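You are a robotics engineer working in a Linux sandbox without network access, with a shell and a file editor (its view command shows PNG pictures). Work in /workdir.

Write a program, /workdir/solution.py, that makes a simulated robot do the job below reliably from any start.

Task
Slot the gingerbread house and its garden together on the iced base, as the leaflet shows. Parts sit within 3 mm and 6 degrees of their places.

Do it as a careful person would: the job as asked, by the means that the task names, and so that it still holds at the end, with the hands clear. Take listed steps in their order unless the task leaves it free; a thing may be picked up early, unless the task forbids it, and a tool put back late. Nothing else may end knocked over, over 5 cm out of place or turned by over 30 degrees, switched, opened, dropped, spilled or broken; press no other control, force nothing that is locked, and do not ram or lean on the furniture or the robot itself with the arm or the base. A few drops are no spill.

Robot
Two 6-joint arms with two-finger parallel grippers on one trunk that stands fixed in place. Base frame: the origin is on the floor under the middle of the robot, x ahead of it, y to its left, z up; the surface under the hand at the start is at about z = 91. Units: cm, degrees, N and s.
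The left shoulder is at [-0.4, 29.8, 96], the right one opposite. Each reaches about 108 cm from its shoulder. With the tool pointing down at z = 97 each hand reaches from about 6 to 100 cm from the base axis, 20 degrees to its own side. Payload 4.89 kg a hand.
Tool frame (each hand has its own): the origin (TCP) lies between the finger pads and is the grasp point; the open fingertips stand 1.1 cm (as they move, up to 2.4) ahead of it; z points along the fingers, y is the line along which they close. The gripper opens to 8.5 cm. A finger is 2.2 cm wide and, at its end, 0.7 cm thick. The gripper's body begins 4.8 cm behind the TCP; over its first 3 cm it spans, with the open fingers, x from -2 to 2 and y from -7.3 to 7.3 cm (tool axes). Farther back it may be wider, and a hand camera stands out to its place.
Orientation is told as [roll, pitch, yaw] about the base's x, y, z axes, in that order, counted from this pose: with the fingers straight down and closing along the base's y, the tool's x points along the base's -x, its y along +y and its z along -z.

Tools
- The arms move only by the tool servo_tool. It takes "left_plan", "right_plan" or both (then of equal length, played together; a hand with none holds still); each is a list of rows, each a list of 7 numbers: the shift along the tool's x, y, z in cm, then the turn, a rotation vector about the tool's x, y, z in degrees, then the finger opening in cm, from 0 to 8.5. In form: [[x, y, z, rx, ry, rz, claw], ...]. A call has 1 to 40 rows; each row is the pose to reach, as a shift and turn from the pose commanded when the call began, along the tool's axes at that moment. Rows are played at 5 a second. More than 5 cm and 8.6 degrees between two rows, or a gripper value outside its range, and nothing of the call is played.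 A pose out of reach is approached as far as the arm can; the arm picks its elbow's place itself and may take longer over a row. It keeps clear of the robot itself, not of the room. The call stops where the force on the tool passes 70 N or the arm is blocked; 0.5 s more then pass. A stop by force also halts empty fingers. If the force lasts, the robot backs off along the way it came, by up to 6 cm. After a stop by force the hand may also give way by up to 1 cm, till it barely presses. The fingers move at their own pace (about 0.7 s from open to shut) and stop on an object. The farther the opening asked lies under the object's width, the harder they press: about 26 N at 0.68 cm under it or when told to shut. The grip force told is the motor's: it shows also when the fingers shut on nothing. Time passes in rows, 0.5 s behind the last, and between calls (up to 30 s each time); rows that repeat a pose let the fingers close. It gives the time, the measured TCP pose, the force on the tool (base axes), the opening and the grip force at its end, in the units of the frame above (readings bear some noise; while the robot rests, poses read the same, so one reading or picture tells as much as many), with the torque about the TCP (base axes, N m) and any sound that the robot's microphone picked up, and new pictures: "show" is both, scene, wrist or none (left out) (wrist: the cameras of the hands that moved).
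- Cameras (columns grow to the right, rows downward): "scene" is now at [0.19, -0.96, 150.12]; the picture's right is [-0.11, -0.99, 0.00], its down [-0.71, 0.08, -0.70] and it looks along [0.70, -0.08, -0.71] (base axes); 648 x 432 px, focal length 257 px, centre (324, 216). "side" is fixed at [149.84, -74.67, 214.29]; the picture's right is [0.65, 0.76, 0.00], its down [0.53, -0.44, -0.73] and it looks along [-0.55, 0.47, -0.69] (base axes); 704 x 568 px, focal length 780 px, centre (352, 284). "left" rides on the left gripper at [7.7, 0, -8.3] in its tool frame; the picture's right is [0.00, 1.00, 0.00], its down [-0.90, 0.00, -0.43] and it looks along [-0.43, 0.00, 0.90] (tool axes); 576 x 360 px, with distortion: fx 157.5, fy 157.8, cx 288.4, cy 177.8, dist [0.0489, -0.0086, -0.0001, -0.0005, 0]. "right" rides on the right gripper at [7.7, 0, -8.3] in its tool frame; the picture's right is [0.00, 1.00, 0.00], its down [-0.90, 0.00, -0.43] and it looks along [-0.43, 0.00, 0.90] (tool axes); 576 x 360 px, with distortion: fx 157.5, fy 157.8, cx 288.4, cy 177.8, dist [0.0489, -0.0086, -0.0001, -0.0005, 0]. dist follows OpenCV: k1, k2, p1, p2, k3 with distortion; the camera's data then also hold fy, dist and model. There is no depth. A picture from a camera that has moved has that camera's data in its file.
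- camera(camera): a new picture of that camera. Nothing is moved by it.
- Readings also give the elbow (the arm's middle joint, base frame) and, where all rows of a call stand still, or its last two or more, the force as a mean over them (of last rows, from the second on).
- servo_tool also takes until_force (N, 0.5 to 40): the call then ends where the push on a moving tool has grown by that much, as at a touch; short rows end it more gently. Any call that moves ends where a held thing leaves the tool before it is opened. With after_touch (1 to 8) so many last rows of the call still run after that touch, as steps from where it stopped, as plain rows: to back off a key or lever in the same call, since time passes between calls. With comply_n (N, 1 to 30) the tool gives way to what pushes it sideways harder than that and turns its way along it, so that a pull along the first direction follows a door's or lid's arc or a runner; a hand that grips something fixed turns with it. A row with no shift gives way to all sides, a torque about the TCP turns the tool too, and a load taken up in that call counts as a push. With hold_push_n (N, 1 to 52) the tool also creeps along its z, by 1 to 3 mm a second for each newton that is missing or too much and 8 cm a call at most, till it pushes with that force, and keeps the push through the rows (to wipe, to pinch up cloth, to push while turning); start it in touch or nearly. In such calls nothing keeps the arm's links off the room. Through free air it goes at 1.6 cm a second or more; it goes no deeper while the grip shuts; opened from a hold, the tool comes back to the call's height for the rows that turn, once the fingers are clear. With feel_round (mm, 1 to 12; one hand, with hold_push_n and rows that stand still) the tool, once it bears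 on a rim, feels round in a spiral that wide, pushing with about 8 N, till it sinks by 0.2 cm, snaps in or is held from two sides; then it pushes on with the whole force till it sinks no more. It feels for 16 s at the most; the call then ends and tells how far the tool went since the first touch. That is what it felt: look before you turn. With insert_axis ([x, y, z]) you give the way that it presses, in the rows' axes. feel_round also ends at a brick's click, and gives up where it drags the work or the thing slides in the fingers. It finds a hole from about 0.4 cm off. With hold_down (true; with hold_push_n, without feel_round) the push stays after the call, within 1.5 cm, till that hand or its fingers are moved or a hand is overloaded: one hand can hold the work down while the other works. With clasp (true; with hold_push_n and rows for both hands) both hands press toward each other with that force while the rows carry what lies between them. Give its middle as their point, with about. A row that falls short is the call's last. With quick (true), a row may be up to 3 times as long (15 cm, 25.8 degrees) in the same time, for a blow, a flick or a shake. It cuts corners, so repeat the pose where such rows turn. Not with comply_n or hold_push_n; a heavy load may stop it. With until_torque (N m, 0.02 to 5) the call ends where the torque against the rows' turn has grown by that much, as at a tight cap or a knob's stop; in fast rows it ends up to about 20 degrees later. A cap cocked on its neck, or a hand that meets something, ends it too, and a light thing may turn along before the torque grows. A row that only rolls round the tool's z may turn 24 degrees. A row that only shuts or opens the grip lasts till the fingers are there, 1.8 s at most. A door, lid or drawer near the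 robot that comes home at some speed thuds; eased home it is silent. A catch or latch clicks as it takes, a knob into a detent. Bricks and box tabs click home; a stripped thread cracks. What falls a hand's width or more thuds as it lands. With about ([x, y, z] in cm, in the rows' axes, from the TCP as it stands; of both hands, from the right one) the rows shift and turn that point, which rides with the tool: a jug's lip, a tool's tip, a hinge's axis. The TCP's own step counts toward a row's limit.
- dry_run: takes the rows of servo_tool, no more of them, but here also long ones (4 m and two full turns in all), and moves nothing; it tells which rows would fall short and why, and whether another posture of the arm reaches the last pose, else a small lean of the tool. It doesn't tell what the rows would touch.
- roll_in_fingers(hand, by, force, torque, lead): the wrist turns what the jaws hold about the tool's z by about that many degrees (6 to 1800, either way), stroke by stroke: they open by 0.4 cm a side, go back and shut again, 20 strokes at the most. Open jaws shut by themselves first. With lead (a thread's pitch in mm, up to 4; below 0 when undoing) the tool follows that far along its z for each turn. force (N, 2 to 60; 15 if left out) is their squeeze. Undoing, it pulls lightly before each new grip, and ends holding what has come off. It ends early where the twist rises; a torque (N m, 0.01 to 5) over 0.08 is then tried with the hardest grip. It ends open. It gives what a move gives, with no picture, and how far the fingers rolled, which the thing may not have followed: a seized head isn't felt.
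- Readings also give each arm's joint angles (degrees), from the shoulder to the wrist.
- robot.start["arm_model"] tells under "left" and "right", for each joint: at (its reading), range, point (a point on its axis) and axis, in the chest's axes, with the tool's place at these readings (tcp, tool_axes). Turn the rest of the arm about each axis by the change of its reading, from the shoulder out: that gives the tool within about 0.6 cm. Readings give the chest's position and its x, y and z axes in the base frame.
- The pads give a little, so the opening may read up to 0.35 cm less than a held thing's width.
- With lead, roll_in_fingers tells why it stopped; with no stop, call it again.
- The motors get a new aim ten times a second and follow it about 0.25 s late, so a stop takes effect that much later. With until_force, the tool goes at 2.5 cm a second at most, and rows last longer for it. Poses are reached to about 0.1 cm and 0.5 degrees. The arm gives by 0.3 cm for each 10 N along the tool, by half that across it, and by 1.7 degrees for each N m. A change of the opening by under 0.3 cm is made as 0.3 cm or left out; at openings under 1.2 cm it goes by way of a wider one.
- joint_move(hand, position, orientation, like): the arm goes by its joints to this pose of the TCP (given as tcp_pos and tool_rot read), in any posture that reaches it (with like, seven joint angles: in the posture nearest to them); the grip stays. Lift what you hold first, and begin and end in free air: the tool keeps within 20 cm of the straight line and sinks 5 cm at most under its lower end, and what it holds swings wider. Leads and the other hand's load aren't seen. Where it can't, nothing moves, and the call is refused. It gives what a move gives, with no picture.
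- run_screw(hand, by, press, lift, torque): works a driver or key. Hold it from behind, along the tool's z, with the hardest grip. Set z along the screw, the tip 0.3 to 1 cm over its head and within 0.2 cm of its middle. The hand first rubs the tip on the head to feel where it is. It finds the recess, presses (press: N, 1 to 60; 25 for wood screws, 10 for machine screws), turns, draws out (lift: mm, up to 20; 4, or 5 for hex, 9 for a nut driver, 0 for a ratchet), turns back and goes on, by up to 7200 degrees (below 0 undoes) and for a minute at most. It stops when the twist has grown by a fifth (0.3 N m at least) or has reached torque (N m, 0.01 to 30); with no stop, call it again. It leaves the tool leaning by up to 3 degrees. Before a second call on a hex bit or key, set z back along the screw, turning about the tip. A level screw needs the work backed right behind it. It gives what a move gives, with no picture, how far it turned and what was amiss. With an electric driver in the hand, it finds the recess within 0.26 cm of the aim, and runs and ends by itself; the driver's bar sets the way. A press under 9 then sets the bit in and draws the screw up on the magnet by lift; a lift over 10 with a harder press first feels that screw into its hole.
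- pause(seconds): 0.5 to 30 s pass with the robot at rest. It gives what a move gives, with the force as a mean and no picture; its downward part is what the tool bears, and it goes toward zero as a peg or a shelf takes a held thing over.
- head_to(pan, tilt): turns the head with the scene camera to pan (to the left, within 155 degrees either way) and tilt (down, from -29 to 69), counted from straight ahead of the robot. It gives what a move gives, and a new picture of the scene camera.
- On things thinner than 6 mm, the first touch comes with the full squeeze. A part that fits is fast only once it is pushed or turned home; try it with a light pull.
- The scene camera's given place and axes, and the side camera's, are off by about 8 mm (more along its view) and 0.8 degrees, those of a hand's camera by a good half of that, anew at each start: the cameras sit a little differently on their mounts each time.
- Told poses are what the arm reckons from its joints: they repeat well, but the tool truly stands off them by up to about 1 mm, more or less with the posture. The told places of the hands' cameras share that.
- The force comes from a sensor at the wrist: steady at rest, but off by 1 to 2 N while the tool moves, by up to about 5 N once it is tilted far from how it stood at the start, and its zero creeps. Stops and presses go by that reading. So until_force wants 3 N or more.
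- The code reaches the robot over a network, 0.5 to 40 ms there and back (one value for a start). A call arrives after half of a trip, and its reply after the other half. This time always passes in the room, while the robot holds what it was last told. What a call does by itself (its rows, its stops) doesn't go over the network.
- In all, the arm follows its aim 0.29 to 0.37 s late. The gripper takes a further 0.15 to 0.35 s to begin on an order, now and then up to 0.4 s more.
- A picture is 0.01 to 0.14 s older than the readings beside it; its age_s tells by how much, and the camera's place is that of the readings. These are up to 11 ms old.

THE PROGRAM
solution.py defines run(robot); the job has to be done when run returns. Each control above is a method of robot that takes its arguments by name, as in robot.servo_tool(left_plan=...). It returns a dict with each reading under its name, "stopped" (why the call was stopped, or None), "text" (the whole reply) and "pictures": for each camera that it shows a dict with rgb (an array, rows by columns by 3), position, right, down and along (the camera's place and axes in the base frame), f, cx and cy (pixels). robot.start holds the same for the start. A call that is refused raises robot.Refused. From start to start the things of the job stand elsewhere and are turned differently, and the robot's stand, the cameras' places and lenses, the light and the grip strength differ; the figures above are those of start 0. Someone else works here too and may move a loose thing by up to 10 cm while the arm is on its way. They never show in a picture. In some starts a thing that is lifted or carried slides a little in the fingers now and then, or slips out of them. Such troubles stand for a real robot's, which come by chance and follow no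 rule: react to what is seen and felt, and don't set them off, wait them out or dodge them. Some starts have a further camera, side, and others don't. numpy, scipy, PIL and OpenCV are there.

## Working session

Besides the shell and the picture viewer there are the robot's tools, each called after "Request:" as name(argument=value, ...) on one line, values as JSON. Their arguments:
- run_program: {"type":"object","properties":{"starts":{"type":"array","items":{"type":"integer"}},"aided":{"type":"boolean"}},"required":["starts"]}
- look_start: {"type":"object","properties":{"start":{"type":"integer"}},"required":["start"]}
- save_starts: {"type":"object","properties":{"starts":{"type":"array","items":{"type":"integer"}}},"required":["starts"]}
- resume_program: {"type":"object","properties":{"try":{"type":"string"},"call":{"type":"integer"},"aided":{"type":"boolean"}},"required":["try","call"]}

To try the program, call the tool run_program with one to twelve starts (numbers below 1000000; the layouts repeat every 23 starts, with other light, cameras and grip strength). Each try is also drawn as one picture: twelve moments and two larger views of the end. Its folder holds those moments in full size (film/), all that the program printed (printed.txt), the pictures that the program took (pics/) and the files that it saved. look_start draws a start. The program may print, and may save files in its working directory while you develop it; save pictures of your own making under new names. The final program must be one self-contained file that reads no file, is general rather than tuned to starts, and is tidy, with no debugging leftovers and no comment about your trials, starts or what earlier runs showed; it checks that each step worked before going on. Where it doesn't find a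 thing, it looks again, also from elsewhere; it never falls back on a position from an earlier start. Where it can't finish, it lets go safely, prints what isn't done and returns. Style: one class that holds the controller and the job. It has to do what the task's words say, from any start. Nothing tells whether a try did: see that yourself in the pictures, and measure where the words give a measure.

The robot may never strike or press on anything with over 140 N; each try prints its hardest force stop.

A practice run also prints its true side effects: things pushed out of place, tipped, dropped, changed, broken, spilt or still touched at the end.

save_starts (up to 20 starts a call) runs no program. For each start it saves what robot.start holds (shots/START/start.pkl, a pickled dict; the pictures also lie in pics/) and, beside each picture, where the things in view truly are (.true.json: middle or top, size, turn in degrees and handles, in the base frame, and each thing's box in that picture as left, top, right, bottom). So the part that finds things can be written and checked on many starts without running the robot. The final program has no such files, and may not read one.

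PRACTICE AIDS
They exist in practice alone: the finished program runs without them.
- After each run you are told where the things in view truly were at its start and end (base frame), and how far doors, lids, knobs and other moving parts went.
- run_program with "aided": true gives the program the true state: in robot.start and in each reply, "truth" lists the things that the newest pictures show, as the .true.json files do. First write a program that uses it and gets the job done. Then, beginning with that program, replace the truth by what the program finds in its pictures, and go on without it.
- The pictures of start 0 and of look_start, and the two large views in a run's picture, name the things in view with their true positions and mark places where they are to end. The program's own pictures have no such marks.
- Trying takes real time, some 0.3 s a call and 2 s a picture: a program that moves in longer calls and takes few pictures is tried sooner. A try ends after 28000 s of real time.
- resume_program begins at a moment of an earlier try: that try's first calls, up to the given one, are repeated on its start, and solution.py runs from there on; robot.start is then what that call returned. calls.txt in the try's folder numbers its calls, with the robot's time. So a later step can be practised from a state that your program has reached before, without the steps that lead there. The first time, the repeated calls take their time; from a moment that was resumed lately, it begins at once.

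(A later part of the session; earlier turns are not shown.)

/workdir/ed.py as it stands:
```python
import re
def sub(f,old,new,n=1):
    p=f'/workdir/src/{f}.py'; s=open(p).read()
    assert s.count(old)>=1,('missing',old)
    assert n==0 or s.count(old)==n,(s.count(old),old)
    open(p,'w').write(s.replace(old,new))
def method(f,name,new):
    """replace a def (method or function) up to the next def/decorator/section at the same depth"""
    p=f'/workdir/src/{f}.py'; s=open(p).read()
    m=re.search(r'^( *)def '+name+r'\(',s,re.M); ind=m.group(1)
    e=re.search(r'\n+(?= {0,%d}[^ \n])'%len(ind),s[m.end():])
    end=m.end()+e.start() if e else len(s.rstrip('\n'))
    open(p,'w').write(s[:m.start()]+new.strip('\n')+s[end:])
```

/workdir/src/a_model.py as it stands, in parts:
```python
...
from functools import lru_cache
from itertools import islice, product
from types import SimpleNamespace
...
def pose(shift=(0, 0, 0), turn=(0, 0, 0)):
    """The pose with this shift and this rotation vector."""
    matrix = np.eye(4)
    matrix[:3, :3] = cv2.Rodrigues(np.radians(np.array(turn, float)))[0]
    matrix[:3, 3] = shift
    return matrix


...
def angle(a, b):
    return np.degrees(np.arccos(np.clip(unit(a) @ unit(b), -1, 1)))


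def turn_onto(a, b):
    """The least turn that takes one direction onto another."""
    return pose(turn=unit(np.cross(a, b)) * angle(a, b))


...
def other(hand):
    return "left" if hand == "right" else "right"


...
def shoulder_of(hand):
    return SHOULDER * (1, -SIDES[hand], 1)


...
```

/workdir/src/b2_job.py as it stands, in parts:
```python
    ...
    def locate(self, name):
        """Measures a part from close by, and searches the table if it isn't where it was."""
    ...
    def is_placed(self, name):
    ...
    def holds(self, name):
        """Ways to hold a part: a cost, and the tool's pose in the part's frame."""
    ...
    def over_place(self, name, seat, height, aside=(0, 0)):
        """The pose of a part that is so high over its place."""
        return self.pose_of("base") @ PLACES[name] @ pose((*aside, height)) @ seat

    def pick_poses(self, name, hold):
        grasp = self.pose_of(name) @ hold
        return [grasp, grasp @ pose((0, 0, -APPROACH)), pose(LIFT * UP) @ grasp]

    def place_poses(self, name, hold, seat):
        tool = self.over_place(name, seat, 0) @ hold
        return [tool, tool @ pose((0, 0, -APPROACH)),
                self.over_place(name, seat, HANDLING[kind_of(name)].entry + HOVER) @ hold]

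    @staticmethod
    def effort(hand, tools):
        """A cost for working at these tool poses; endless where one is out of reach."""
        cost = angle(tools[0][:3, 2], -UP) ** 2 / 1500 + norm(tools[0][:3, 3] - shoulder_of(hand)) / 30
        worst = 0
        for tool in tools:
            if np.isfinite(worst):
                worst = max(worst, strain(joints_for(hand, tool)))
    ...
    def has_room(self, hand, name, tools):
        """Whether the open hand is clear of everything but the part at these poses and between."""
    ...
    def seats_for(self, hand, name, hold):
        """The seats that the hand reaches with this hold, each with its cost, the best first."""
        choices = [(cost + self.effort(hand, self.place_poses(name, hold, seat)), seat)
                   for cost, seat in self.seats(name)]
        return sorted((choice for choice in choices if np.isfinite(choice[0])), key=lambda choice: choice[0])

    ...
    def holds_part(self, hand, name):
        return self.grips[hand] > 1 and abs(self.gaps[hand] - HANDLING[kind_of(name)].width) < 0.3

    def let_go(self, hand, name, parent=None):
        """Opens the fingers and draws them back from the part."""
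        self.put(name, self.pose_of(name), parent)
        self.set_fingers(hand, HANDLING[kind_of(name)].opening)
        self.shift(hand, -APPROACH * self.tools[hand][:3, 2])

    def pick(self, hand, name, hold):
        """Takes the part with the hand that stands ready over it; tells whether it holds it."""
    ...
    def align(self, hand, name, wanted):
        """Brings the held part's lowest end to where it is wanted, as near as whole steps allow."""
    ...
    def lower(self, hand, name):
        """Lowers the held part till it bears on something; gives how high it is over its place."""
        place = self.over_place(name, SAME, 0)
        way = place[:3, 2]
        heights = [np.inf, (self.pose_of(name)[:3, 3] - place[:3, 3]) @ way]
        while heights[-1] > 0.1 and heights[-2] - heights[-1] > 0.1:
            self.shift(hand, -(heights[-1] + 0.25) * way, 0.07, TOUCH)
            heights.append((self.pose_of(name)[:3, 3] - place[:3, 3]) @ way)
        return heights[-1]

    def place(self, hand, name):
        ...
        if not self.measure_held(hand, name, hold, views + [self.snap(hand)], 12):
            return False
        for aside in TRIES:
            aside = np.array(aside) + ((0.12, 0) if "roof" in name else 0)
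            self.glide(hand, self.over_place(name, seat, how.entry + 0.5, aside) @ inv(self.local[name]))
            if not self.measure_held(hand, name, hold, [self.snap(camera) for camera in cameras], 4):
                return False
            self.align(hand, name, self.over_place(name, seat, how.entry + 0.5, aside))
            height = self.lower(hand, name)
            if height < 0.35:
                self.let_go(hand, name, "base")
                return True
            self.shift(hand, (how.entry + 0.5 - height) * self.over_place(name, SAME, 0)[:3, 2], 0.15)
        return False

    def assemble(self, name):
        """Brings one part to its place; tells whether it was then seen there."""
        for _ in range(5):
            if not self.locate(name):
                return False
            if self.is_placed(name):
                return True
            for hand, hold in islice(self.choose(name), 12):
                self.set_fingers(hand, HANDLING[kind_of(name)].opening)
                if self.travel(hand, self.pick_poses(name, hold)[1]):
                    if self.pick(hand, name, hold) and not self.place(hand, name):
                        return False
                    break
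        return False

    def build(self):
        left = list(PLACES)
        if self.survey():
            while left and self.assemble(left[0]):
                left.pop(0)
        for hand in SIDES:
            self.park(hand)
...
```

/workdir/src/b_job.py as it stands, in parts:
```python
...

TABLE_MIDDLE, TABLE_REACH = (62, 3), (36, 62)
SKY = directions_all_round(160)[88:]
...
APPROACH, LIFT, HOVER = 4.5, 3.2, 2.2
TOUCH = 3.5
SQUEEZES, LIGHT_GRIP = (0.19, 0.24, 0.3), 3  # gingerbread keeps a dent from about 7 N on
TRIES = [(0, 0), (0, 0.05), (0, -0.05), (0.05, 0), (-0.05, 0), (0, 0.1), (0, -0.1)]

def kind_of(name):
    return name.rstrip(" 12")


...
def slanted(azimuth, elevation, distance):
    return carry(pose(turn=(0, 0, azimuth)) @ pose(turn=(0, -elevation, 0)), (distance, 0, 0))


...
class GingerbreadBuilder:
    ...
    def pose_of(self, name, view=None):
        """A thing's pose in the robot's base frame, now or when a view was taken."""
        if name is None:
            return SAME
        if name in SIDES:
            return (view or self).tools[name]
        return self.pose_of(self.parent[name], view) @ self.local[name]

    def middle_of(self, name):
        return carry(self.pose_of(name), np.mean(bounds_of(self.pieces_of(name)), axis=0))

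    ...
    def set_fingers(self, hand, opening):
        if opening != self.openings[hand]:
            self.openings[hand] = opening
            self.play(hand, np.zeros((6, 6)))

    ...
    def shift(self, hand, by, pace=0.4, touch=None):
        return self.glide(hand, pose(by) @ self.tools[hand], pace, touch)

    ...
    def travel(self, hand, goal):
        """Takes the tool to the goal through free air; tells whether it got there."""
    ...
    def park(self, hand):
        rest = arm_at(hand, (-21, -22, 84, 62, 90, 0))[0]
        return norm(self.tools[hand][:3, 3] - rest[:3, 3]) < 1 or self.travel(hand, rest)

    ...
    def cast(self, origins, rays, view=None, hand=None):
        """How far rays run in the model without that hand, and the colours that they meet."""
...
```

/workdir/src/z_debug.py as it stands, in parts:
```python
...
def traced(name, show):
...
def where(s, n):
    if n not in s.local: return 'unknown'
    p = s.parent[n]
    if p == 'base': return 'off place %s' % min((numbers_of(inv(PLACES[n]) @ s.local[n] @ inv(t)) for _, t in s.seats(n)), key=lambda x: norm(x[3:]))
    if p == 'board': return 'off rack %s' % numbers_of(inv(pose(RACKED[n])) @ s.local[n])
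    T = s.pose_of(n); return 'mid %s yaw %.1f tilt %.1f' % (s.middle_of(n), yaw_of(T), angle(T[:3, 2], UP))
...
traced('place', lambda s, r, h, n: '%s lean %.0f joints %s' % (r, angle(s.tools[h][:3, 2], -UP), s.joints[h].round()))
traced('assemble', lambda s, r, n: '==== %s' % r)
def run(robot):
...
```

View /workdir/pics/a.png

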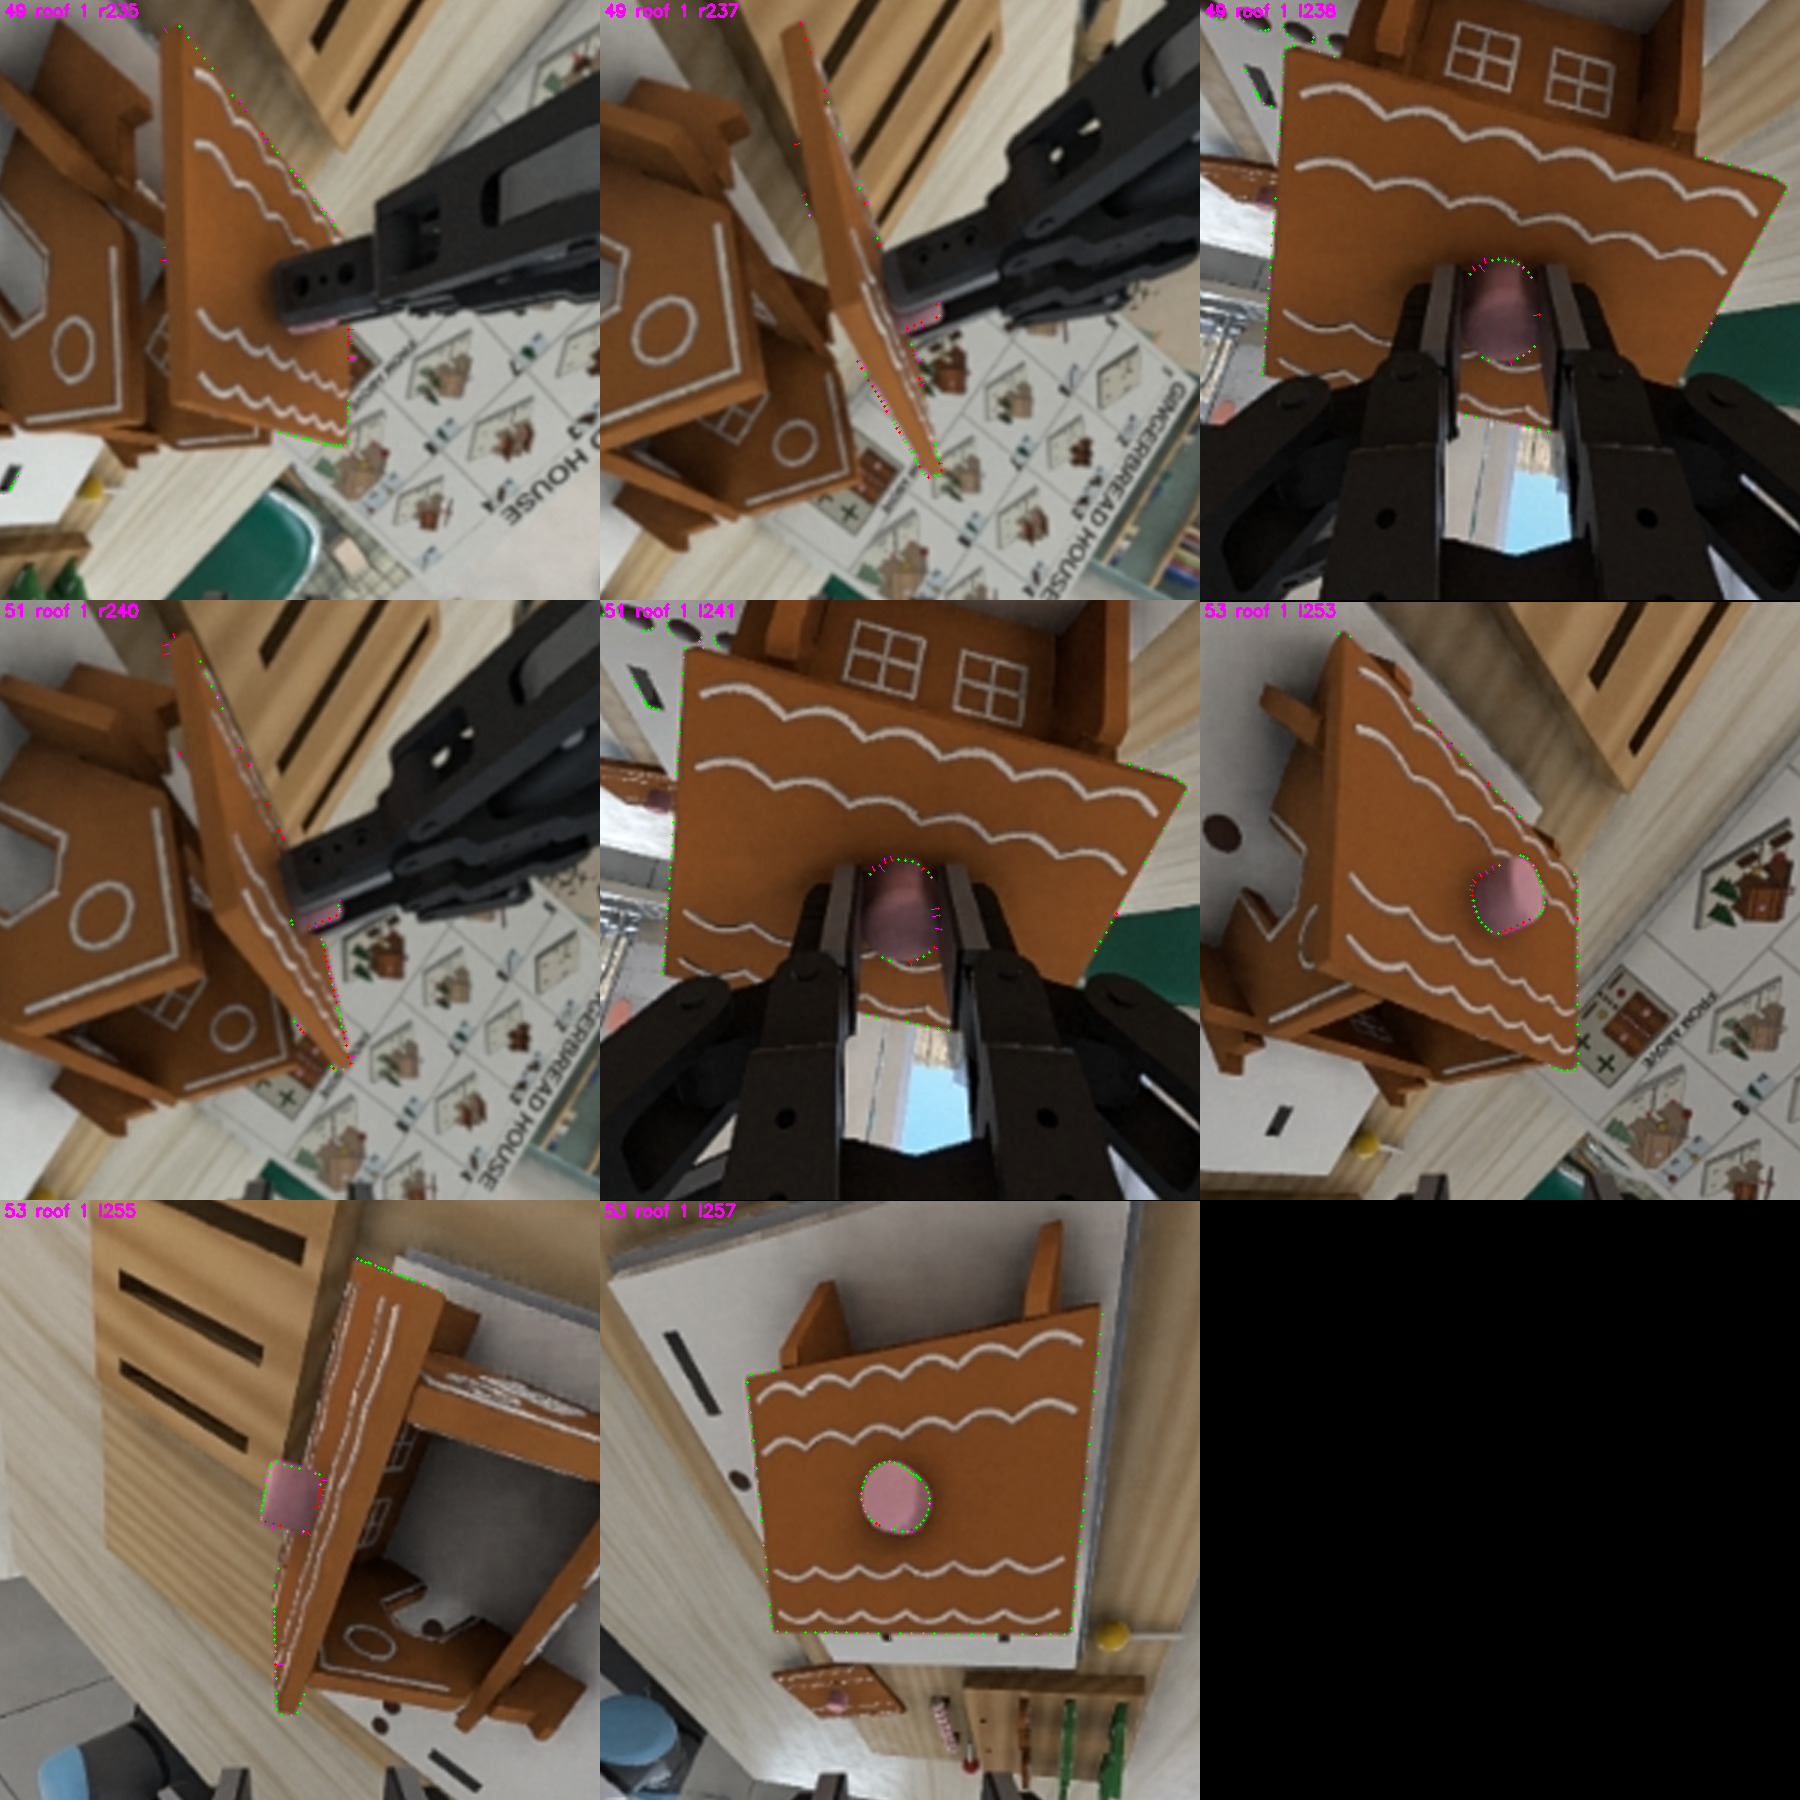

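```bash
cd /workdir; cat > e1.py <<'E'
from ed import *
method('b2_job','pick_poses','''
    @staticmethod
    def pick_poses(place, hold):
        """The tool's poses for a part at this place: on it, drawn back from it, and lifting it."""
        grasp = place @ hold
        return [grasp, grasp @ pose((0, 0, -APPROACH)), pose(LIFT * UP) @ grasp]
''')
method('b2_job','choose','''
    def grasps(self, name):
        """Hands and holds with which the part can be taken, each with its cost, the best first."""
        choices = []
        for hand, (cost, hold) in product(SIDES, self.holds(name)):
            tools = self.pick_poses(self.pose_of(name), hold)
            cost += self.effort(hand, tools)
            if np.isfinite(cost) and self.has_room(hand, name, tools[:1]):
                choices.append((cost, hand, hold))
        return sorted(choices, key=lambda choice: choice[0])

    def choose(self, name):
        """Hands and holds to take the part with: first those that also bring it to its place."""
        grasps = self.grasps(name)
        direct = [(cost + more, hand, hold, seat) for cost, hand, hold in grasps
                  for more, seat in self.seats_for(hand, name, hold)]
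        direct = ((hand, hold) for _, hand, hold, seat in sorted(direct, key=lambda choice: choice[0])
                  if self.has_room(hand, name, self.place_poses(name, hold, seat)))
        others = [grasp[1:] for grasp in grasps if name not in RACKED]
        for hand, hold in chain(islice(direct, 40), others):
            if self.has_room(hand, name, self.pick_poses(self.pose_of(name), hold)):
                yield hand, hold

    def handy_places(self, hand, name):
        """Poses on bare, level spots where the hand can lay a loose part, the handiest first."""
        rise, tilt, radius = (1.2, 79.7, 8) if "lollipop" in name else (0.4, 0, 10)
        attitude = pose(-self.pose_of(name)[:3, 3]) @ self.pose_of(name)
        heading = np.degrees(np.arctan2(attitude[1, 2], attitude[0, 2]))
        attitude = turn_onto(attitude[:3, 2], slanted(heading, 90 - tilt, 1)) @ attitude
        disc = np.array([slanted(turn, 0, r) for turn in range(0, 360, 20) for r in (radius / 2, radius)])
        choices = []
        for x, y in product(range(TABLE_FRONT + radius, 70, 3), range(-45, 60, 3)):
            floor = 112 - self.cast(disc + (x, y, 112), np.tile(-UP, (len(disc), 1)), hand=hand)[0]
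            if np.ptp(floor) < 0.1 and floor[0] < BOARD_TOP + 0.3:
                for yaw in range(0, 360, 30):
                    place = pose((x, y, floor[0] + rise), (0, 0, yaw)) @ attitude
                    cost = (self.effort(hand, [place @ inv(self.local[name])])
                            + angle(place[:3, 2], shoulder_of(hand) - place[:3, 3]) / 60
                            + norm(place[:3, 3] - self.middle_of("base")) / 15)
                    if np.isfinite(cost):
                        choices.append((cost, place))
        return [place for _, place in sorted(choices, key=lambda choice: choice[0])]
''')
sub('a_model','from itertools import islice, product','from itertools import chain, islice, product')
sub('b_job','TABLE_MIDDLE, TABLE_REACH = (62, 3), (36, 62)','TABLE_FRONT, TABLE_MIDDLE, TABLE_REACH = 30, (62, 3), (36, 62)')
method('b2_job','lower','''
    def lower(self, hand, name, place, way):
        """Lowers the held part till it bears on something; gives how high it is over the place."""
        heights = [np.inf, (self.pose_of(name)[:3, 3] - place[:3, 3]) @ way]
        while heights[-1] > 0.1 and heights[-2] - heights[-1] > 0.1 and self.holds_part(hand, name):
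            self.shift(hand, -(heights[-1] + 0.25) * way, 0.07, TOUCH)
            heights.append((self.pose_of(name)[:3, 3] - place[:3, 3]) @ way)
        return heights[-1]
''')
sub('b2_job','''            height = self.lower(hand, name)
''','''            place = self.over_place(name, SAME, 0)
            height = self.lower(hand, name, place, place[:3, 2])
''')
sub('b2_job','''(how.entry + 0.5 - height) * self.over_place(name, SAME, 0)[:3, 2], 0.15)
        return False
''','''(how.entry + 0.5 - height) * place[:3, 2], 0.15)
        return False

    def set_down(self, hand, name, origin):
        """Puts the held part aside: a loose one on a handy spot, any other where it came from."""
        self.park(other(hand))
        for place in ([] if name in RACKED else self.handy_places(hand, name)[:60]) + [origin]:
            tools = self.pick_poses(place, inv(self.local[name]))
            if not self.holds_part(hand, name) or (
                    self.has_room(hand, name, tools) and self.travel(hand, tools[2])):
                break
        for aside in TRIES:
            if not self.holds_part(hand, name):
                break
            self.align(hand, name, pose(LIFT * UP) @ place @ pose((*aside, 0)))
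            height = self.lower(hand, name, place, UP)
            if height < 0.5 or aside == TRIES[-1]:
                break
            self.shift(hand, (LIFT - height) * UP, 0.15)
        self.let_go(hand, name, "board" if name in RACKED else None)
''')
method('b2_job','assemble','''
    def assemble(self, name):
        """Brings one part to its place; tells whether it was then seen there."""
        for attempt in range(ATTEMPTS + 1):
            if not self.locate(name):
                return False
            if self.is_placed(name):
                return True
            for hand in SIDES:
                self.park(hand)
            origin = self.pose_of(name)
            for hand, hold in islice(self.choose(name), 20 if attempt < ATTEMPTS else 0):
                self.set_fingers(hand, HANDLING[kind_of(name)].opening)
                if self.travel(hand, self.pick_poses(origin, hold)[1]):
                    if self.pick(hand, name, hold):
                        self.place(hand, name)
                    if self.parent[name] == hand:
                        self.set_down(hand, name, origin)
                    break
        return False
''')
sub('b_job','TOUCH = 3.5\n','TOUCH = 3.5\nATTEMPTS = 5\n')
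sub('z_debug',"traced('assemble'","traced('set_down', lambda s, r, h, n, o: where(s, n))\ntraced('assemble'")
E
python3 e1.py; ./mk; grep -n "def pick_poses" -B3 src/b2_job.py
```

```text
161-        return self.pose_of("base") @ PLACES[name] @ pose((*aside, height)) @ seat
162-
163-    @staticmethod
164:    def pick_poses(place, hold):
```

Request:
run_program(starts=[12,3])

```text
start 12: the program ran to its end; ended at 2482 s after 649 calls; force stops 0; side effects: none; picture: runs/017_start12/film.png
truly, at the start (base frame, cm): iced base middle [59.2, 13.2, 93.4], turned -81.0 degrees; window gable middle [69.5, 42.5, 99.1], turned -81.0 degrees; door gable middle [65.0, 41.9, 99.1], turned -81.0 degrees; gingerbread wall middle [60.6, 41.2, 95.5], turned -81.0 degrees; gingerbread roof middle [40.8, 35.6, 93.5], turned 87.0 degrees; gingerbread wall middle [56.1, 40.5, 95.5], turned -81.0 degrees; gingerbread roof middle [48.3, -11.4, 93.5], turned 112.0 degrees; candy stick middle [60.9, -14.4, 93.6], turned 9.0 degrees; lower tree half middle [73.4, -7.4, 96.9], turned -81.0 degrees; lower tree half middle [74.9, -17.3, 96.9], turned -81.0 degrees; pointed tree half middle [77.6, -6.8, 97.4], turned -81.0 degrees; pointed tree half middle [79.1, -16.7, 97.4], turned -81.0 degrees; gingerbread fence middle [69.3, -8.1, 94.8], turned -81.0 degrees; gingerbread fence middle [70.8, -18.0, 94.8], turned -81.0 degrees; red lollipop middle [64.0, -22.6, 93.0], turned 5.0 degrees; yellow lollipop middle [76.1, 3.7, 93.0], turned -94.0 degrees
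truly, at the end (base frame, cm): iced base middle [59.2, 13.2, 93.4], turned -81.0 degrees; window gable middle [66.9, 18.9, 100.0], turned -81.0 degrees; door gable middle [58.0, 17.6, 100.0], turned -81.0 degrees; gingerbread wall middle [63.1, 13.3, 97.6], turned 9.0 degrees; gingerbread roof middle [61.8, 22.7, 104.0], turned -81.0 degrees; gingerbread wall middle [61.7, 23.2, 97.6], turned 9.0 degrees; gingerbread roof middle [63.2, 13.9, 104.0], turned 99.0 degrees; candy stick middle [62.4, 18.3, 107.3], turned 99.0 degrees; lower tree half middle [66.0, 4.6, 97.8], turned -81.0 degrees; lower tree half middle [56.2, 3.1, 97.8], turned -82.0 degrees; pointed tree half middle [65.9, 4.6, 99.5], turned 9.0 degrees; pointed tree half middle [56.1, 3.1, 99.5], turned 8.0 degrees; gingerbread fence middle [48.6, 21.8, 95.7], turned -81.0 degrees; gingerbread fence middle [50.3, 10.8, 95.7], turned -82.0 degrees; red lollipop middle [52.7, 21.0, 96.6], turned 124.0 degrees; yellow lollipop middle [53.7, 12.9, 96.6], turned 85.0 degrees
The house and its garden are complete.
cpu 261

start 3: the program ran to its end; ended at 1911 s after 528 calls; force stops 0; side effects: none; picture: runs/017_start3/film.png
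truly, at the start (base frame, cm): iced base middle [44.4, 17.0, 93.2], turned 113.0 degrees; window gable middle [82.6, 37.8, 99.1], turned -99.0 degrees; door gable middle [78.1, 38.5, 99.1], turned -99.0 degrees; gingerbread wall middle [73.7, 39.1, 95.5], turned -99.0 degrees; gingerbread roof middle [57.2, 46.8, 93.5], turned 141.0 degrees; gingerbread wall middle [69.2, 39.8, 95.5], turned -99.0 degrees; gingerbread roof middle [44.0, -11.9, 93.5], turned -127.0 degrees; candy stick middle [57.7, -14.1, 93.6], turned -9.0 degrees; lower tree half middle [71.7, -11.1, 96.9], turned -99.0 degrees; lower tree half middle [70.2, -21.0, 96.9], turned -99.0 degrees; pointed tree half middle [75.9, -11.7, 97.4], turned -99.0 degrees; pointed tree half middle [74.4, -21.6, 97.4], turned -99.0 degrees; gingerbread fence middle [67.6, -10.5, 94.8], turned -99.0 degrees; gingerbread fence middle [66.1, -20.4, 94.8], turned -99.0 degrees; red lollipop middle [68.5, 8.3, 93.0], turned 156.0 degrees; yellow lollipop middle [73.9, -1.2, 93.0], turned -123.0 degrees
truly, at the end (base frame, cm): iced base middle [44.3, 17.0, 93.2], turned 113.0 degrees; window gable middle [37.9, 9.6, 99.5], turned 113.0 degrees; door gable middle [46.2, 13.0, 99.9], turned 113.0 degrees; gingerbread wall middle [40.2, 15.9, 97.2], turned -157.0 degrees; gingerbread roof middle [40.1, 15.4, 103.5], turned 110.0 degrees; gingerbread wall middle [44.1, 6.7, 97.4], turned -157.0 degrees; gingerbread roof middle [43.5, 7.2, 103.8], turned -65.0 degrees; candy stick middle [41.6, 11.3, 107.0], turned -67.0 degrees; lower tree half middle [72.1, -11.2, 96.9], turned -99.0 degrees; lower tree half middle [70.2, -21.0, 96.9], turned -99.0 degrees; pointed tree half middle [75.9, -11.7, 97.4], turned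 -99.0 degrees; pointed tree half middle [74.4, -21.6, 97.4], turned -99.0 degrees; gingerbread fence middle [67.6, -10.5, 94.8], turned -99.0 degrees; gingerbread fence middle [66.1, -20.4, 94.8], turned -99.0 degrees; red lollipop middle [68.5, 8.3, 93.0], turned 156.0 degrees; yellow lollipop middle [73.9, -1.2, 93.0], turned -123.0 degrees
Not done: lower tree half 1, lower tree half 2, pointed tree half 1, pointed tree half 2, red lollipop, yellow lollipop, fence 1, fence 2
cpu 147
```

```bash
cd /workdir; cat > lg <<'E'
#!/bin/bash
# lg RUN from to
awk -v a=${2:-0} -v b=${3:-99999} '$1>=a && $1<=b' runs/$1/log.txt | grep -v "recognise_base.* True\|STOP.*touch\|  scan#\|find_stick" | sed 's/  */ /g; s/\[ /[/g; s/^ *\([0-9]*\) [0-9.]*/\1/' | cut -c1-150
E
chmod +x lg; ./lg 017_start12 505; echo; ./lg 017_start3 70
```

```text
511 recognise#104 red lollipop True off place [-0.2 0.29 -0.01 -3.25 -4.17 0.66] [0.6, 0.8, 0.86] 
511 assemble red lollipop ==== True (16s)
517 recognise#106 yellow lollipop True mid [76.15 3.75 92.97] yaw -4.1 tilt 78.9 [0.85, 0.86, 0.8] 
524 set_fingers left ask 2.01 gap 2.24 grip 2.7 
526 set_fingers left ask 1.96 gap 2.21 grip 4.4 
527 pick left yellow lollipop True gap 2.21 grip 4.3 lean 0 joints [19. 42. 57. 98. 90. -146.] F [-0.92 0.66 -1.7 ] 
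527 place left yellow lollipop False lean 0 joints [19. 42. 57. 98. 90. -146.] 
530 align left yellow lollipop foot [0.01 -0. 0.22] turn [-0.15 -0.05 0.24] F [-1.01 0.35 -1.81] 
532 lower left yellow lollipop height -0.07 F [-1.1 0.2 -1.3] grip 3.8 
534 set_down left yellow lollipop mid [39.68 -6.09 91.78] yaw -1.8 tilt 79.8 
542 recognise#108 yellow lollipop True mid [39.74 -6.08 91.86] yaw -12.7 tilt 81.3 [0.8, 0.93, 0.74] 
548 set_fingers left ask 2.01 gap 2.21 grip 3.8 
549 pick left yellow lollipop True gap 2.21 grip 2.9 lean 15 joints [49. 13. 105. 125. 104. -117.] F [-1.84 0.3 -1.23] 
557 measure_held#110 left yellow lollipop True slip [0.04 -0.01 0. 0.74 -1.53 -1.56] [0.6, 0.92, 0.78] (7s)
560 measure_held#112 left yellow lollipop True slip [0.02 -0.03 0.04 0.55 -0.62 -1.32] [0.61, 0.82] 
566 align left yellow lollipop foot [0.03 -0.03 -0.14] turn [0.27 0.24 -0.02] F [-6.54 -1.59 0.62] 
567 lower left yellow lollipop height -0.01 F [-6.4 -2. 1.9] grip 2.9 
569 place left yellow lollipop True lean 67 joints [24. 13. 145. 224. 103. 26.] (12s)
576 recognise#114 yellow lollipop True off place [0. 0. 0. 0. 0. -0.] [0.6, 0.63, 0.82] 
576 assemble yellow lollipop ==== True (23s)
585 recognise#115 fence 1 True off rack [0.01 0.04 -0. -0.09 0.05 -0.03] [0.79, 0.62, 0.35] 
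591 set_fingers left ask 0.61 gap 0.76 grip 18.6 
592 pick left fence 1 True gap 0.76 grip 19.1 lean 0 joints [29. 46. 46. 92. 90. -53.] F [-0.99 0.63 -1.92] 
593 travel right FAILED to [34.01 21.88 98.74] 
593 travel right FAILED to [30.05 29.76 99.12] 
593 travel right FAILED to [34.07 19.92 98.14] (5s)
593 travel right FAILED to [29.12 24.3 101.89] 
593 travel right FAILED to [37.73 30.79 101.16] 
593 travel right FAILED to [31.77 32.52 100.67] 
593 travel right FAILED to [33.9 22.07 97.6 ] (4s)
593 travel right FAILED to [29.14 27.2 98.91] 
593 look right NONE at [48.62 21.89 96.73] (27s)
596 measure_held#117 left fence 1 True slip [0.05 -0.02 0.02 0.04 -0.99 -0.08] [0.7, 0.7] (5s)
599 measure_held#119 left fence 1 True slip [-0.02 -0. 0.01 0.03 0.39 -0.05] [0.6, 0.67] 
600 align left fence 1 foot [0. -0.03 -0.06] turn [0.03 0.19 0.08] F [-1.06 0.67 -1.5 ] 
602 lower left fence 1 height 0.11 F [-0.6 0.7 -0.3] grip 19.5 
604 place left fence 1 True lean 0 joints [9. -3. 110. 107. 90. -72.] (37s)
611 recognise#121 fence 1 True off place [0. 0. 0. 0. 0. 0.] [0.93, 0.68, 0.6] 
611 assemble fence 1 ==== True (43s)
619 recognise#122 fence 2 True off rack [-0.01 0.06 0. -0.09 0.05 -0.08] [0.79, 0.69, 0.89] 
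625 set_fingers right ask 0.61 gap 0.76 grip 5.7 
626 pick right fence 2 True gap 0.76 grip 5.7 lean 0 joints [9. 27. 77. 104. 90. -90.] F [1.05 1.26 -1.07] 
630 travel left FAILED to [37.35 4.82 97.69] 
630 travel left FAILED to [41.25 0.66 101.34] 
630 travel left FAILED to [36.75 9.23 101.04] 
633 measure_held#124 right fence 2 True slip [-0.04 0.02 0.01 -0.04 -0.36 0.05] [0.83, 0.9, 0.68] (8s)
636 measure_held#126 right fence 2 True slip [-0.02 0.02 -0.02 -0.04 -0.4 0.05] [0.84, 0.7] (4s)
637 align right fence 2 foot [-0.02 0.01 0.01] turn [-0.21 0.35 -0.07] F [0.92 1.07 -0.7 ] 
638 lower right fence 2 height 0.06 F [1.1 1.2 0.7] grip 5.8 
640 place right fence 2 True lean 0 joints [38. 26. 75. 101. 90. -60.] (16s)
647 recognise#128 fence 2 True off place [0. 0. 0. 0. 0. 0.] [0.64, 0.37, 0.89] 
647 assemble fence 2 ==== True (21s)

75 recognise#16 red lollipop True mid [68.59 8.24 93.12] yaw -19.6 tilt 81.5 [0.96, 0.82, 0.72] 
84 recognise#19 yellow lollipop True mid [73.96 -1.16 93.06] yaw 38.2 tilt 80.0 [0.76, 0.71, 0.59] 
91 recognise#21 yellow lollipop True mid [73.96 -1.16 93.07] yaw 43.3 tilt 80.7 [0.95, 0.85, 0.83] 
98 recognise#22 window gable True off rack [-0.01 0.03 0.03 0.08 -0.07 0.01] [0.81, 0.49, 0.74] 
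104 set_fingers left ask 0.61 gap 0.75 grip 5.6 
105 pick left window gable True gap 0.75 grip 5.9 lean 0 joints [-7. 38. 48. 87. 90. 75.] F [-0.49 -0.04 -1.19] 
113 measure_held#24 left window gable True slip [0.09 -0.01 0. -0.1 -0.14 0.06] [0.7, 0.78, 0.97] 
116 measure_held#26 left window gable True slip [0.09 -0.01 -0.06 -0.11 -0.41 0.04] [0.74, 0.96] 
117 align left window gable foot [-0.03 -0.01 0.03] turn [0.05 0.32 -0.03] F [-0.05 -0.45 -0.47] 
118 lower left window gable height 0.05 F [-0.2 -0.3 1.2] grip 5.7 
120 place left window gable True lean 3 joints [29. -9. 107. 100. 91. -38.] 
127 recognise#28 window gable True off place [0. 0. 0. 0. 0. 0.] [0.72, 0.91, 0.83] 
127 assemble window gable ==== True (7s)
133 recognise#29 door gable True off rack [0. 0.04 0.02 0.07 -0.06 0.02] [0.75, 0.67, 0.84] 
138 set_fingers left ask 0.61 gap 0.75 grip 9.5 
139 pick left door gable True gap 0.75 grip 9.6 lean 0 joints [-8. 31. 60. 91. 90. 74.] F [-0.47 0.28 -1.3 ] 
146 measure_held#31 left door gable True slip [-0.03 -0. 0.02 -0.08 0.05 -0.05] [0.82, 0.72, 0.92] 
149 measure_held#33 left door gable True slip [-0.02 -0. -0. -0.04 -0.12 -0.02] [0.67, 0.94] 
150 align left door gable foot [-0.02 -0. 0.05] turn [0.36 -0.14 -0.22] F [-0.68 0.5 -0.04] 
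151 lower left door gable height -0.01 F [-0.4 0.1 0.1] grip 10.0 
153 place left door gable True lean 3 joints [20. -4. 101. 100. 91. -47.] 
160 recognise#35 door gable True off place [0. 0. 0. 0. 0. 0.] [0.75, 0.83, 0.85] 
160 assemble door gable ==== True (7s)
166 recognise#36 wall 1 True off rack [0.02 0.02 0. 0.04 0.13 -0.02] [0.9, 0.89, 0.81] 
171 set_fingers left ask 0.61 gap 0.68 grip 27.7 
172 pick left wall 1 True gap 0.68 grip 27.4 lean 0 joints [-10. 19. 86. 105. 90. 72.] F [-0.58 0.25 -1.62] 
178 measure_held#38 left wall 1 True slip [-0.07 -0.03 -0.04 0.06 0.26 -0.21] [0.63, 0.45, 0.57] 
181 measure_held#40 left wall 1 True slip [-0.04 -0.01 -0.03 0.05 0.2 -0.12] [0.53, 0.46] 
181 align left wall 1 foot [-0.02 0.02 0.02] turn [-0.02 -0.07 -0.17] F [-0.21 0.33 -0.18] 
185 lower left wall 1 height -0.07 F [-0.82 0.53 4.02] grip 27.8 
187 place left wall 1 True lean 3 joints [29. 1. 104. 108. 91. 51.] (5s)
194 recognise#42 wall 1 True off place [0. 0. 0. 0. 0. 0.] [0.74, 0.69, 0.53] 
194 assemble wall 1 ==== True (9s)
200 recognise#43 wall 2 True off rack [0.02 0.02 0.01 0.03 0.11 -0.01] [0.92, 0.77, 0.75] 
205 set_fingers left ask 0.61 gap 0.75 grip 6.0 
206 pick left wall 2 True gap 0.75 grip 5.9 lean 0 joints [-9. 25. 77. 102. 90. 73.] F [-0.56 0.18 -1.06] 
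213 measure_held#45 left wall 2 True slip [0.01 -0. -0.03 0. -0.1 -0.02] [0.82, 0.8, 0.73] 
216 measure_held#47 left wall 2 True slip [0.03 -0.01 0.02 -0. -0.14 -0.03] [0.7, 0.78] 
220 align left wall 2 foot [-0.01 -0.01 -0.06] turn [0.26 -0.21 -0.09] F [-0.4 0.19 -0.57] 
224 lower left wall 2 height -0.03 F [-1.09 -0.67 3.65] grip 6.2 
226 place left wall 2 True lean 3 joints [19. -12. 116. 107. 90. 42.] (6s)
235 recognise#49 wall 2 True off place [0. 0. 0. 0. 0. 0.] [0.91, 0.89, 0.44] 
235 assemble wall 2 ==== True (12s)
242 recognise#51 roof 1 True mid [44.03 -11.87 93.39] yaw 53.1 tilt 8.2 [0.8, 0.77, 0.61] 
248 set_fingers left ask 1.81 gap 2.05 grip 8.2 
249 pick left roof 1 True gap 2.05 grip 8.2 lean 8 joints [45. 21. 90. 118. 95. -38.] F [-0.57 0.41 -0.89] 
250 travel right FAILED to [29.14 5.91 107.46] 
250 travel right FAILED to [36.05 2.21 117.71] 
250 travel right FAILED to [33.45 -2.01 112.64] 
250 travel right FAILED to [34.07 7.38 116.69] 
250 travel right FAILED to [31.27 9.81 112.46] 
250 travel right FAILED to [30.9 7.61 112.63] 
256 measure_held#53 left roof 1 True slip [0.05 0.01 0.01 0.09 -0.02 -0.19] [0.67, 0.88, 0.88] 
259 measure_held#55 left roof 1 True slip [0.07 0.01 0.03 0.03 -0.37 -0.24] [0.78, 0.87] 
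265 align left roof 1 foot [0.04 -0.04 -0.07] turn [0.43 -0.24 0.15] F [-2.55 0.98 -2.17] 
266 lower left roof 1 height -0.04 F [-2. 0.2 -0.6] grip 8.1 
268 place left roof 1 True lean 44 joints [40. 32. 57. 50. 110. 26.] (17s)
268 travel right FAILED to [37.59 -39.77 129.6 ] 
274 recognise#57 roof 1 True off place [0. 0. 0. 0. 0. 0.] [0.73, 0.53, 0.67] 
274 assemble roof 1 ==== True (23s)
274 travel right FAILED to [37.59 -39.77 129.6 ] 
280 recognise#59 roof 2 True mid [57.2 46.85 93.49] yaw 141.4 tilt 0.1 [0.8, 0.53, 0.74] 
287 set_fingers left ask 1.81 gap 2.08 grip 8.1 
288 pick left roof 2 True gap 2.08 grip 8.0 lean 15 joints [-15. 11. 100. 101. 102. -52.] F [-1.16 0.51 -2.19] 
294 measure_held#61 left roof 2 True slip [-0.01 -0.02 0.05 -0.27 0.16 -0.22] [0.73, 0.83, 0.81] 
297 measure_held#63 left roof 2 True slip [-0.04 -0.01 0.09 -0.18 0.37 -0.17] [0.82, 0.79] 
299 align left roof 2 foot [0. 0.02 0.06] turn [-0.55 0.07 -0.25] F [0.53 -0.06 0.3 ] 
300 lower left roof 2 height -0.05 F [0. -0.1 0.6] grip 7.8 
302 place left roof 2 True lean 32 joints [-3. -33. 130. 112. 61. -68.] (6s)
309 recognise#65 roof 2 True off place [-0. 0. -0. -0. 0. 0.] [0.64, 0.86, 0.69] 
309 assemble roof 2 ==== True (12s)
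316 recognise#66 candy stick True off rack [0.03 0.01 0.02 0.01 0.04 0.14] [0.71, 0.73, 0.71] 
323 set_fingers right ask 1.01 gap 1.15 grip 5.8 
324 pick right candy stick True gap 1.15 grip 5.8 lean 0 joints [15. 14. 96. 111. 90. -66.] F [-0.08 0.28 0.12] 
328 travel left FAILED to [29.35 10.37 117.16] 
328 travel left FAILED to [28.15 11.34 114.84] 
328 travel left FAILED to [27.39 9.62 111.5 ] 
328 travel left FAILED to [29.75 11.16 117.82] 
331 measure_held#68 right candy stick True slip [0.02 0. 0.02 -0.06 -0.26 -0.2 ] [0.71, 0.74, 0.64] (5s)
334 measure_held#70 right candy stick True slip [0.02 0. 0.06 -0.04 -1.29 -0.09] [0.77, 0.81] 
336 align right candy stick foot [-0.03 -0.02 -0.05] turn [0.57 -0.18 -0.21] F [-0.76 0.17 0.53] 
337 lower right candy stick height -0.10 F [-1.02 -0.15 3.79] grip 5.8 
339 place right candy stick True lean 3 joints [46. 19. 69. 88. 92. 23.] (10s)
346 recognise#72 candy stick True off place [0. 0. 0. 0. 0. 0.] [0.7, 0.67, 0.85] 
346 assemble candy stick ==== True (16s)
354 recognise#73 lower tree half 1 True off rack [0.02 0. -0.04 -0. 0.06 0.08] [0.38, 0.84, 0.86] 
361 set_fingers right ask 0.61 gap 0.68 grip 29.9 
362 pick right lower tree half 1 True gap 0.68 grip 29.1 lean 0 joints [14. 32. 63. 95. 90. 113.] F [-0.5 0.39 -0.56] 
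362 travel right FAILED to [34.94 23.67 105.28] 
362 travel right FAILED to [34.94 23.67 105.28] 
362 place right lower tree half 1 False lean 0 joints [14. 32. 63. 95. 90. 113.] 
367 align right lower tree half 1 foot [0. 0.01 0.03] turn [0.01 0.14 -0.04] F [-0.72 -0.27 0.05] 
369 lower right lower tree half 1 height -0.01 F [-0.3 0.7 1.3] grip 29.4 
371 set_down right lower tree half 1 off rack [0.03 0.01 -0.06 0.01 0.2 0.04] 
378 recognise#74 lower tree half 1 True off rack [0.03 0. -0.09 0.07 0.23 0.17] [0.41, 0.73, 0.75] 
384 set_fingers right ask 0.61 gap 0.68 grip 1.9 
386 set_fingers right ask 0.56 gap 0.68 grip 3.6 
387 pick right lower tree half 1 True gap 0.68 grip 4.2 lean 1 joints [14. 31. 64. 95. 90. 113.] F [-0.12 0.71 0.71] 
387 travel right FAILED to [34.94 23.67 105.28] 
387 travel right FAILED to [34.94 23.67 105.28] 
387 place right lower tree half 1 False lean 1 joints [14. 31. 64. 95. 90. 113.] 
392 align right lower tree half 1 foot [-0.01 -0.01 -0.05] turn [0.54 0.06 0.17] F [-0.3 -0.14 0.44] 
394 lower right lower tree half 1 height 0.01 F [-0.71 -0.4 4.65] grip 4.0 
396 set_down right lower tree half 1 off rack [-0. -0.03 -0.07 0.71 0.3 0.34] 
403 recognise#75 lower tree half 1 False off rack [-0.12 -0.01 -0.09 0.66 0.25 0.3 ] [0.46, 0.1, 0.06] 
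414 locate_board True [78.26 38.48 92.19 0.02 0.01 -98.62] 
420 recognise#77 lower tree half 1 False off rack [-0.1 0.08 -0.08 0.54 0.2 0.27] [0.24, 0.06, 0.17] 
431 locate_board True [78.27 38.48 92.2 0.02 0. -98.64] (4s)
437 recognise#79 lower tree half 1 False off rack [-0.07 0.14 -0.06 0.35 0.18 0.3 ] [0.18, 0.1, 0.63] 
462 recognise#82 lower tree half 1 True mid [72.07 -11.06 96.77] yaw 80.4 tilt 4.4 [0.49, 0.82, 0.57] 
468 set_fingers right ask 0.61 gap 0.68 grip 5.1 
469 pick right lower tree half 1 True gap 0.68 grip 5.0 lean 4 joints [14. 35. 57. 88. 88. -67.] F [-0.66 -0.2 0.44] 
469 travel right FAILED to [34.94 23.67 105.28] 
469 travel right FAILED to [34.94 23.67 105.28] 
469 place right lower tree half 1 False lean 4 joints [14. 35. 57. 88. 88. -67.] 
474 align right lower tree half 1 foot [-0.02 -0. 0.04] turn [0.13 0.36 0.18] F [-0.4 -0.33 1.04] 
476 lower right lower tree half 1 height -0.09 F [-0.1 0.1 2.3] grip 4.6 
478 set_down right lower tree half 1 off rack [-0.01 0.05 -0.14 -0.76 7.06 179.08] 
484 recognise#83 lower tree half 1 True off rack [0.07 0.13 -0.14 -0.78 7.76 179.1 ] [0.15, 0.5, 0.48] 
489 set_fingers right ask 0.61 gap 0.72 grip 5.4 
490 pick right lower tree half 1 True gap 0.68 grip 5.2 lean 5 joints [14. 36. 55. 86. 89. -67.] F [-0.08 0.3 0.44] 
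490 travel right FAILED to [34.94 23.67 105.28] 
490 travel right FAILED to [34.94 23.67 105.28] 
490 place right lower tree half 1 False lean 5 joints [14. 36. 55. 86. 89. -67.] 
494 align right lower tree half 1 foot [-0.03 0. 0.03] turn [0.05 0.11 0.25] F [-0.24 0.17 1.12] 
496 lower right lower tree half 1 height 0.03 F [-0.94 0.02 4.66] grip 5.4 
498 set_down right lower tree half 1 off rack [0.1 0.13 -0.11 -0.93 8.01 179.34] 
504 recognise#84 lower tree half 1 True off rack [0.12 0.11 -0.13 -0.75 8.33 179.41] [0.73, 0.68, 0.55] 
509 set_fingers right ask 0.61 gap 0.68 grip 4.5 
510 pick right lower tree half 1 True gap 0.68 grip 5.4 lean 5 joints [14. 36. 56. 86. 88. -67.] F [0.01 -0.02 0.49] 
510 travel right FAILED to [34.94 23.67 105.28] 
510 travel right FAILED to [34.94 23.67 105.28] 
510 place right lower tree half 1 False lean 5 joints [14. 36. 56. 86. 88. -67.] 
517 align right lower tree half 1 foot [-0.05 0.07 0.05] turn [0.3 0.5 -0.23] F [-0.25 0.2 0.69] 
519 lower right lower tree half 1 height 0.02 F [0.3 -0.4 0.8] grip 4.8 
521 set_down right lower tree half 1 off rack [0.18 0.06 -0.11 -1.54 8.79 179.17] 
527 recognise#85 lower tree half 1 True off rack [0.12 0.09 -0.12 -1.42 9.51 179.24] [0.47, 0.54, 0.57] 
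528 assemble lower tree half 1 ==== False (36s)
```

```bash
cd /workdir; ./lg 017_start12 470 505 | tail -12
cat > solution.py <<'E'
import numpy as np, pickle
def run(robot):
    def go(op,x=0,z=0,n=6,r=0):
        return robot.servo_tool(left_plan=[[x*min(1,(k+1)/4),0,z*min(1,(k+1)/4),0,0,0,op] for k in range(n)])
    for x,z in ((0,-1.6),(0,0.4),(0,0.4),(0,0.4),(0,0.4),(0,0.6),(0,0.6),(2,-1.2),(1.5,0),(1,0)):
        go(2,x,z,8); o=[]
        for op in (0.6,0.55,0.5,0.45):
            r=go(op); o.append((r['left_finger_gap'],r['left_grip_force'])); go(2)
        print(x,z,r['left_tcp_pos'][2],o)
E
```

```text
470 recognise#96 pointed tree half 2 True off place [0. 0. 0. 0. 0. 0.] [0.8, 0.8, 0.88] 
470 assemble pointed tree half 2 ==== True (14s)
477 recognise#98 red lollipop True mid [64. -22.61 93.1 ] yaw 3.1 tilt 81.5 [0.92, 0.72, 0.66] 
483 set_fingers right ask 2.01 gap 2.24 grip 3.3 
484 pick right red lollipop True gap 2.24 grip 2.6 lean 15 joints [-2. 14. 101. 118. 75. 103.] F [0.7 1.52 -0.09] 
491 measure_held#100 right red lollipop True slip [0.01 0.01 0.14 -1.06 -0.44 0.34] [0.79, 0.76, 0.68] (5s)
494 measure_held#102 right red lollipop True slip [0.05 0. 0.13 -0.34 -1.4 1.2 ] [0.73, 0.72] 
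500 align right red lollipop foot [-0.05 0. 0.1 ] turn [-0.04 -0.47 0.04] F [1.05 1.27 1.61] 
501 lower right red lollipop height -0.06 F [1.1 1.4 2.8] grip 3.2 
503 place right red lollipop True lean 66 joints [45. 31. 112. 209. 95. 23.] (11s)
```

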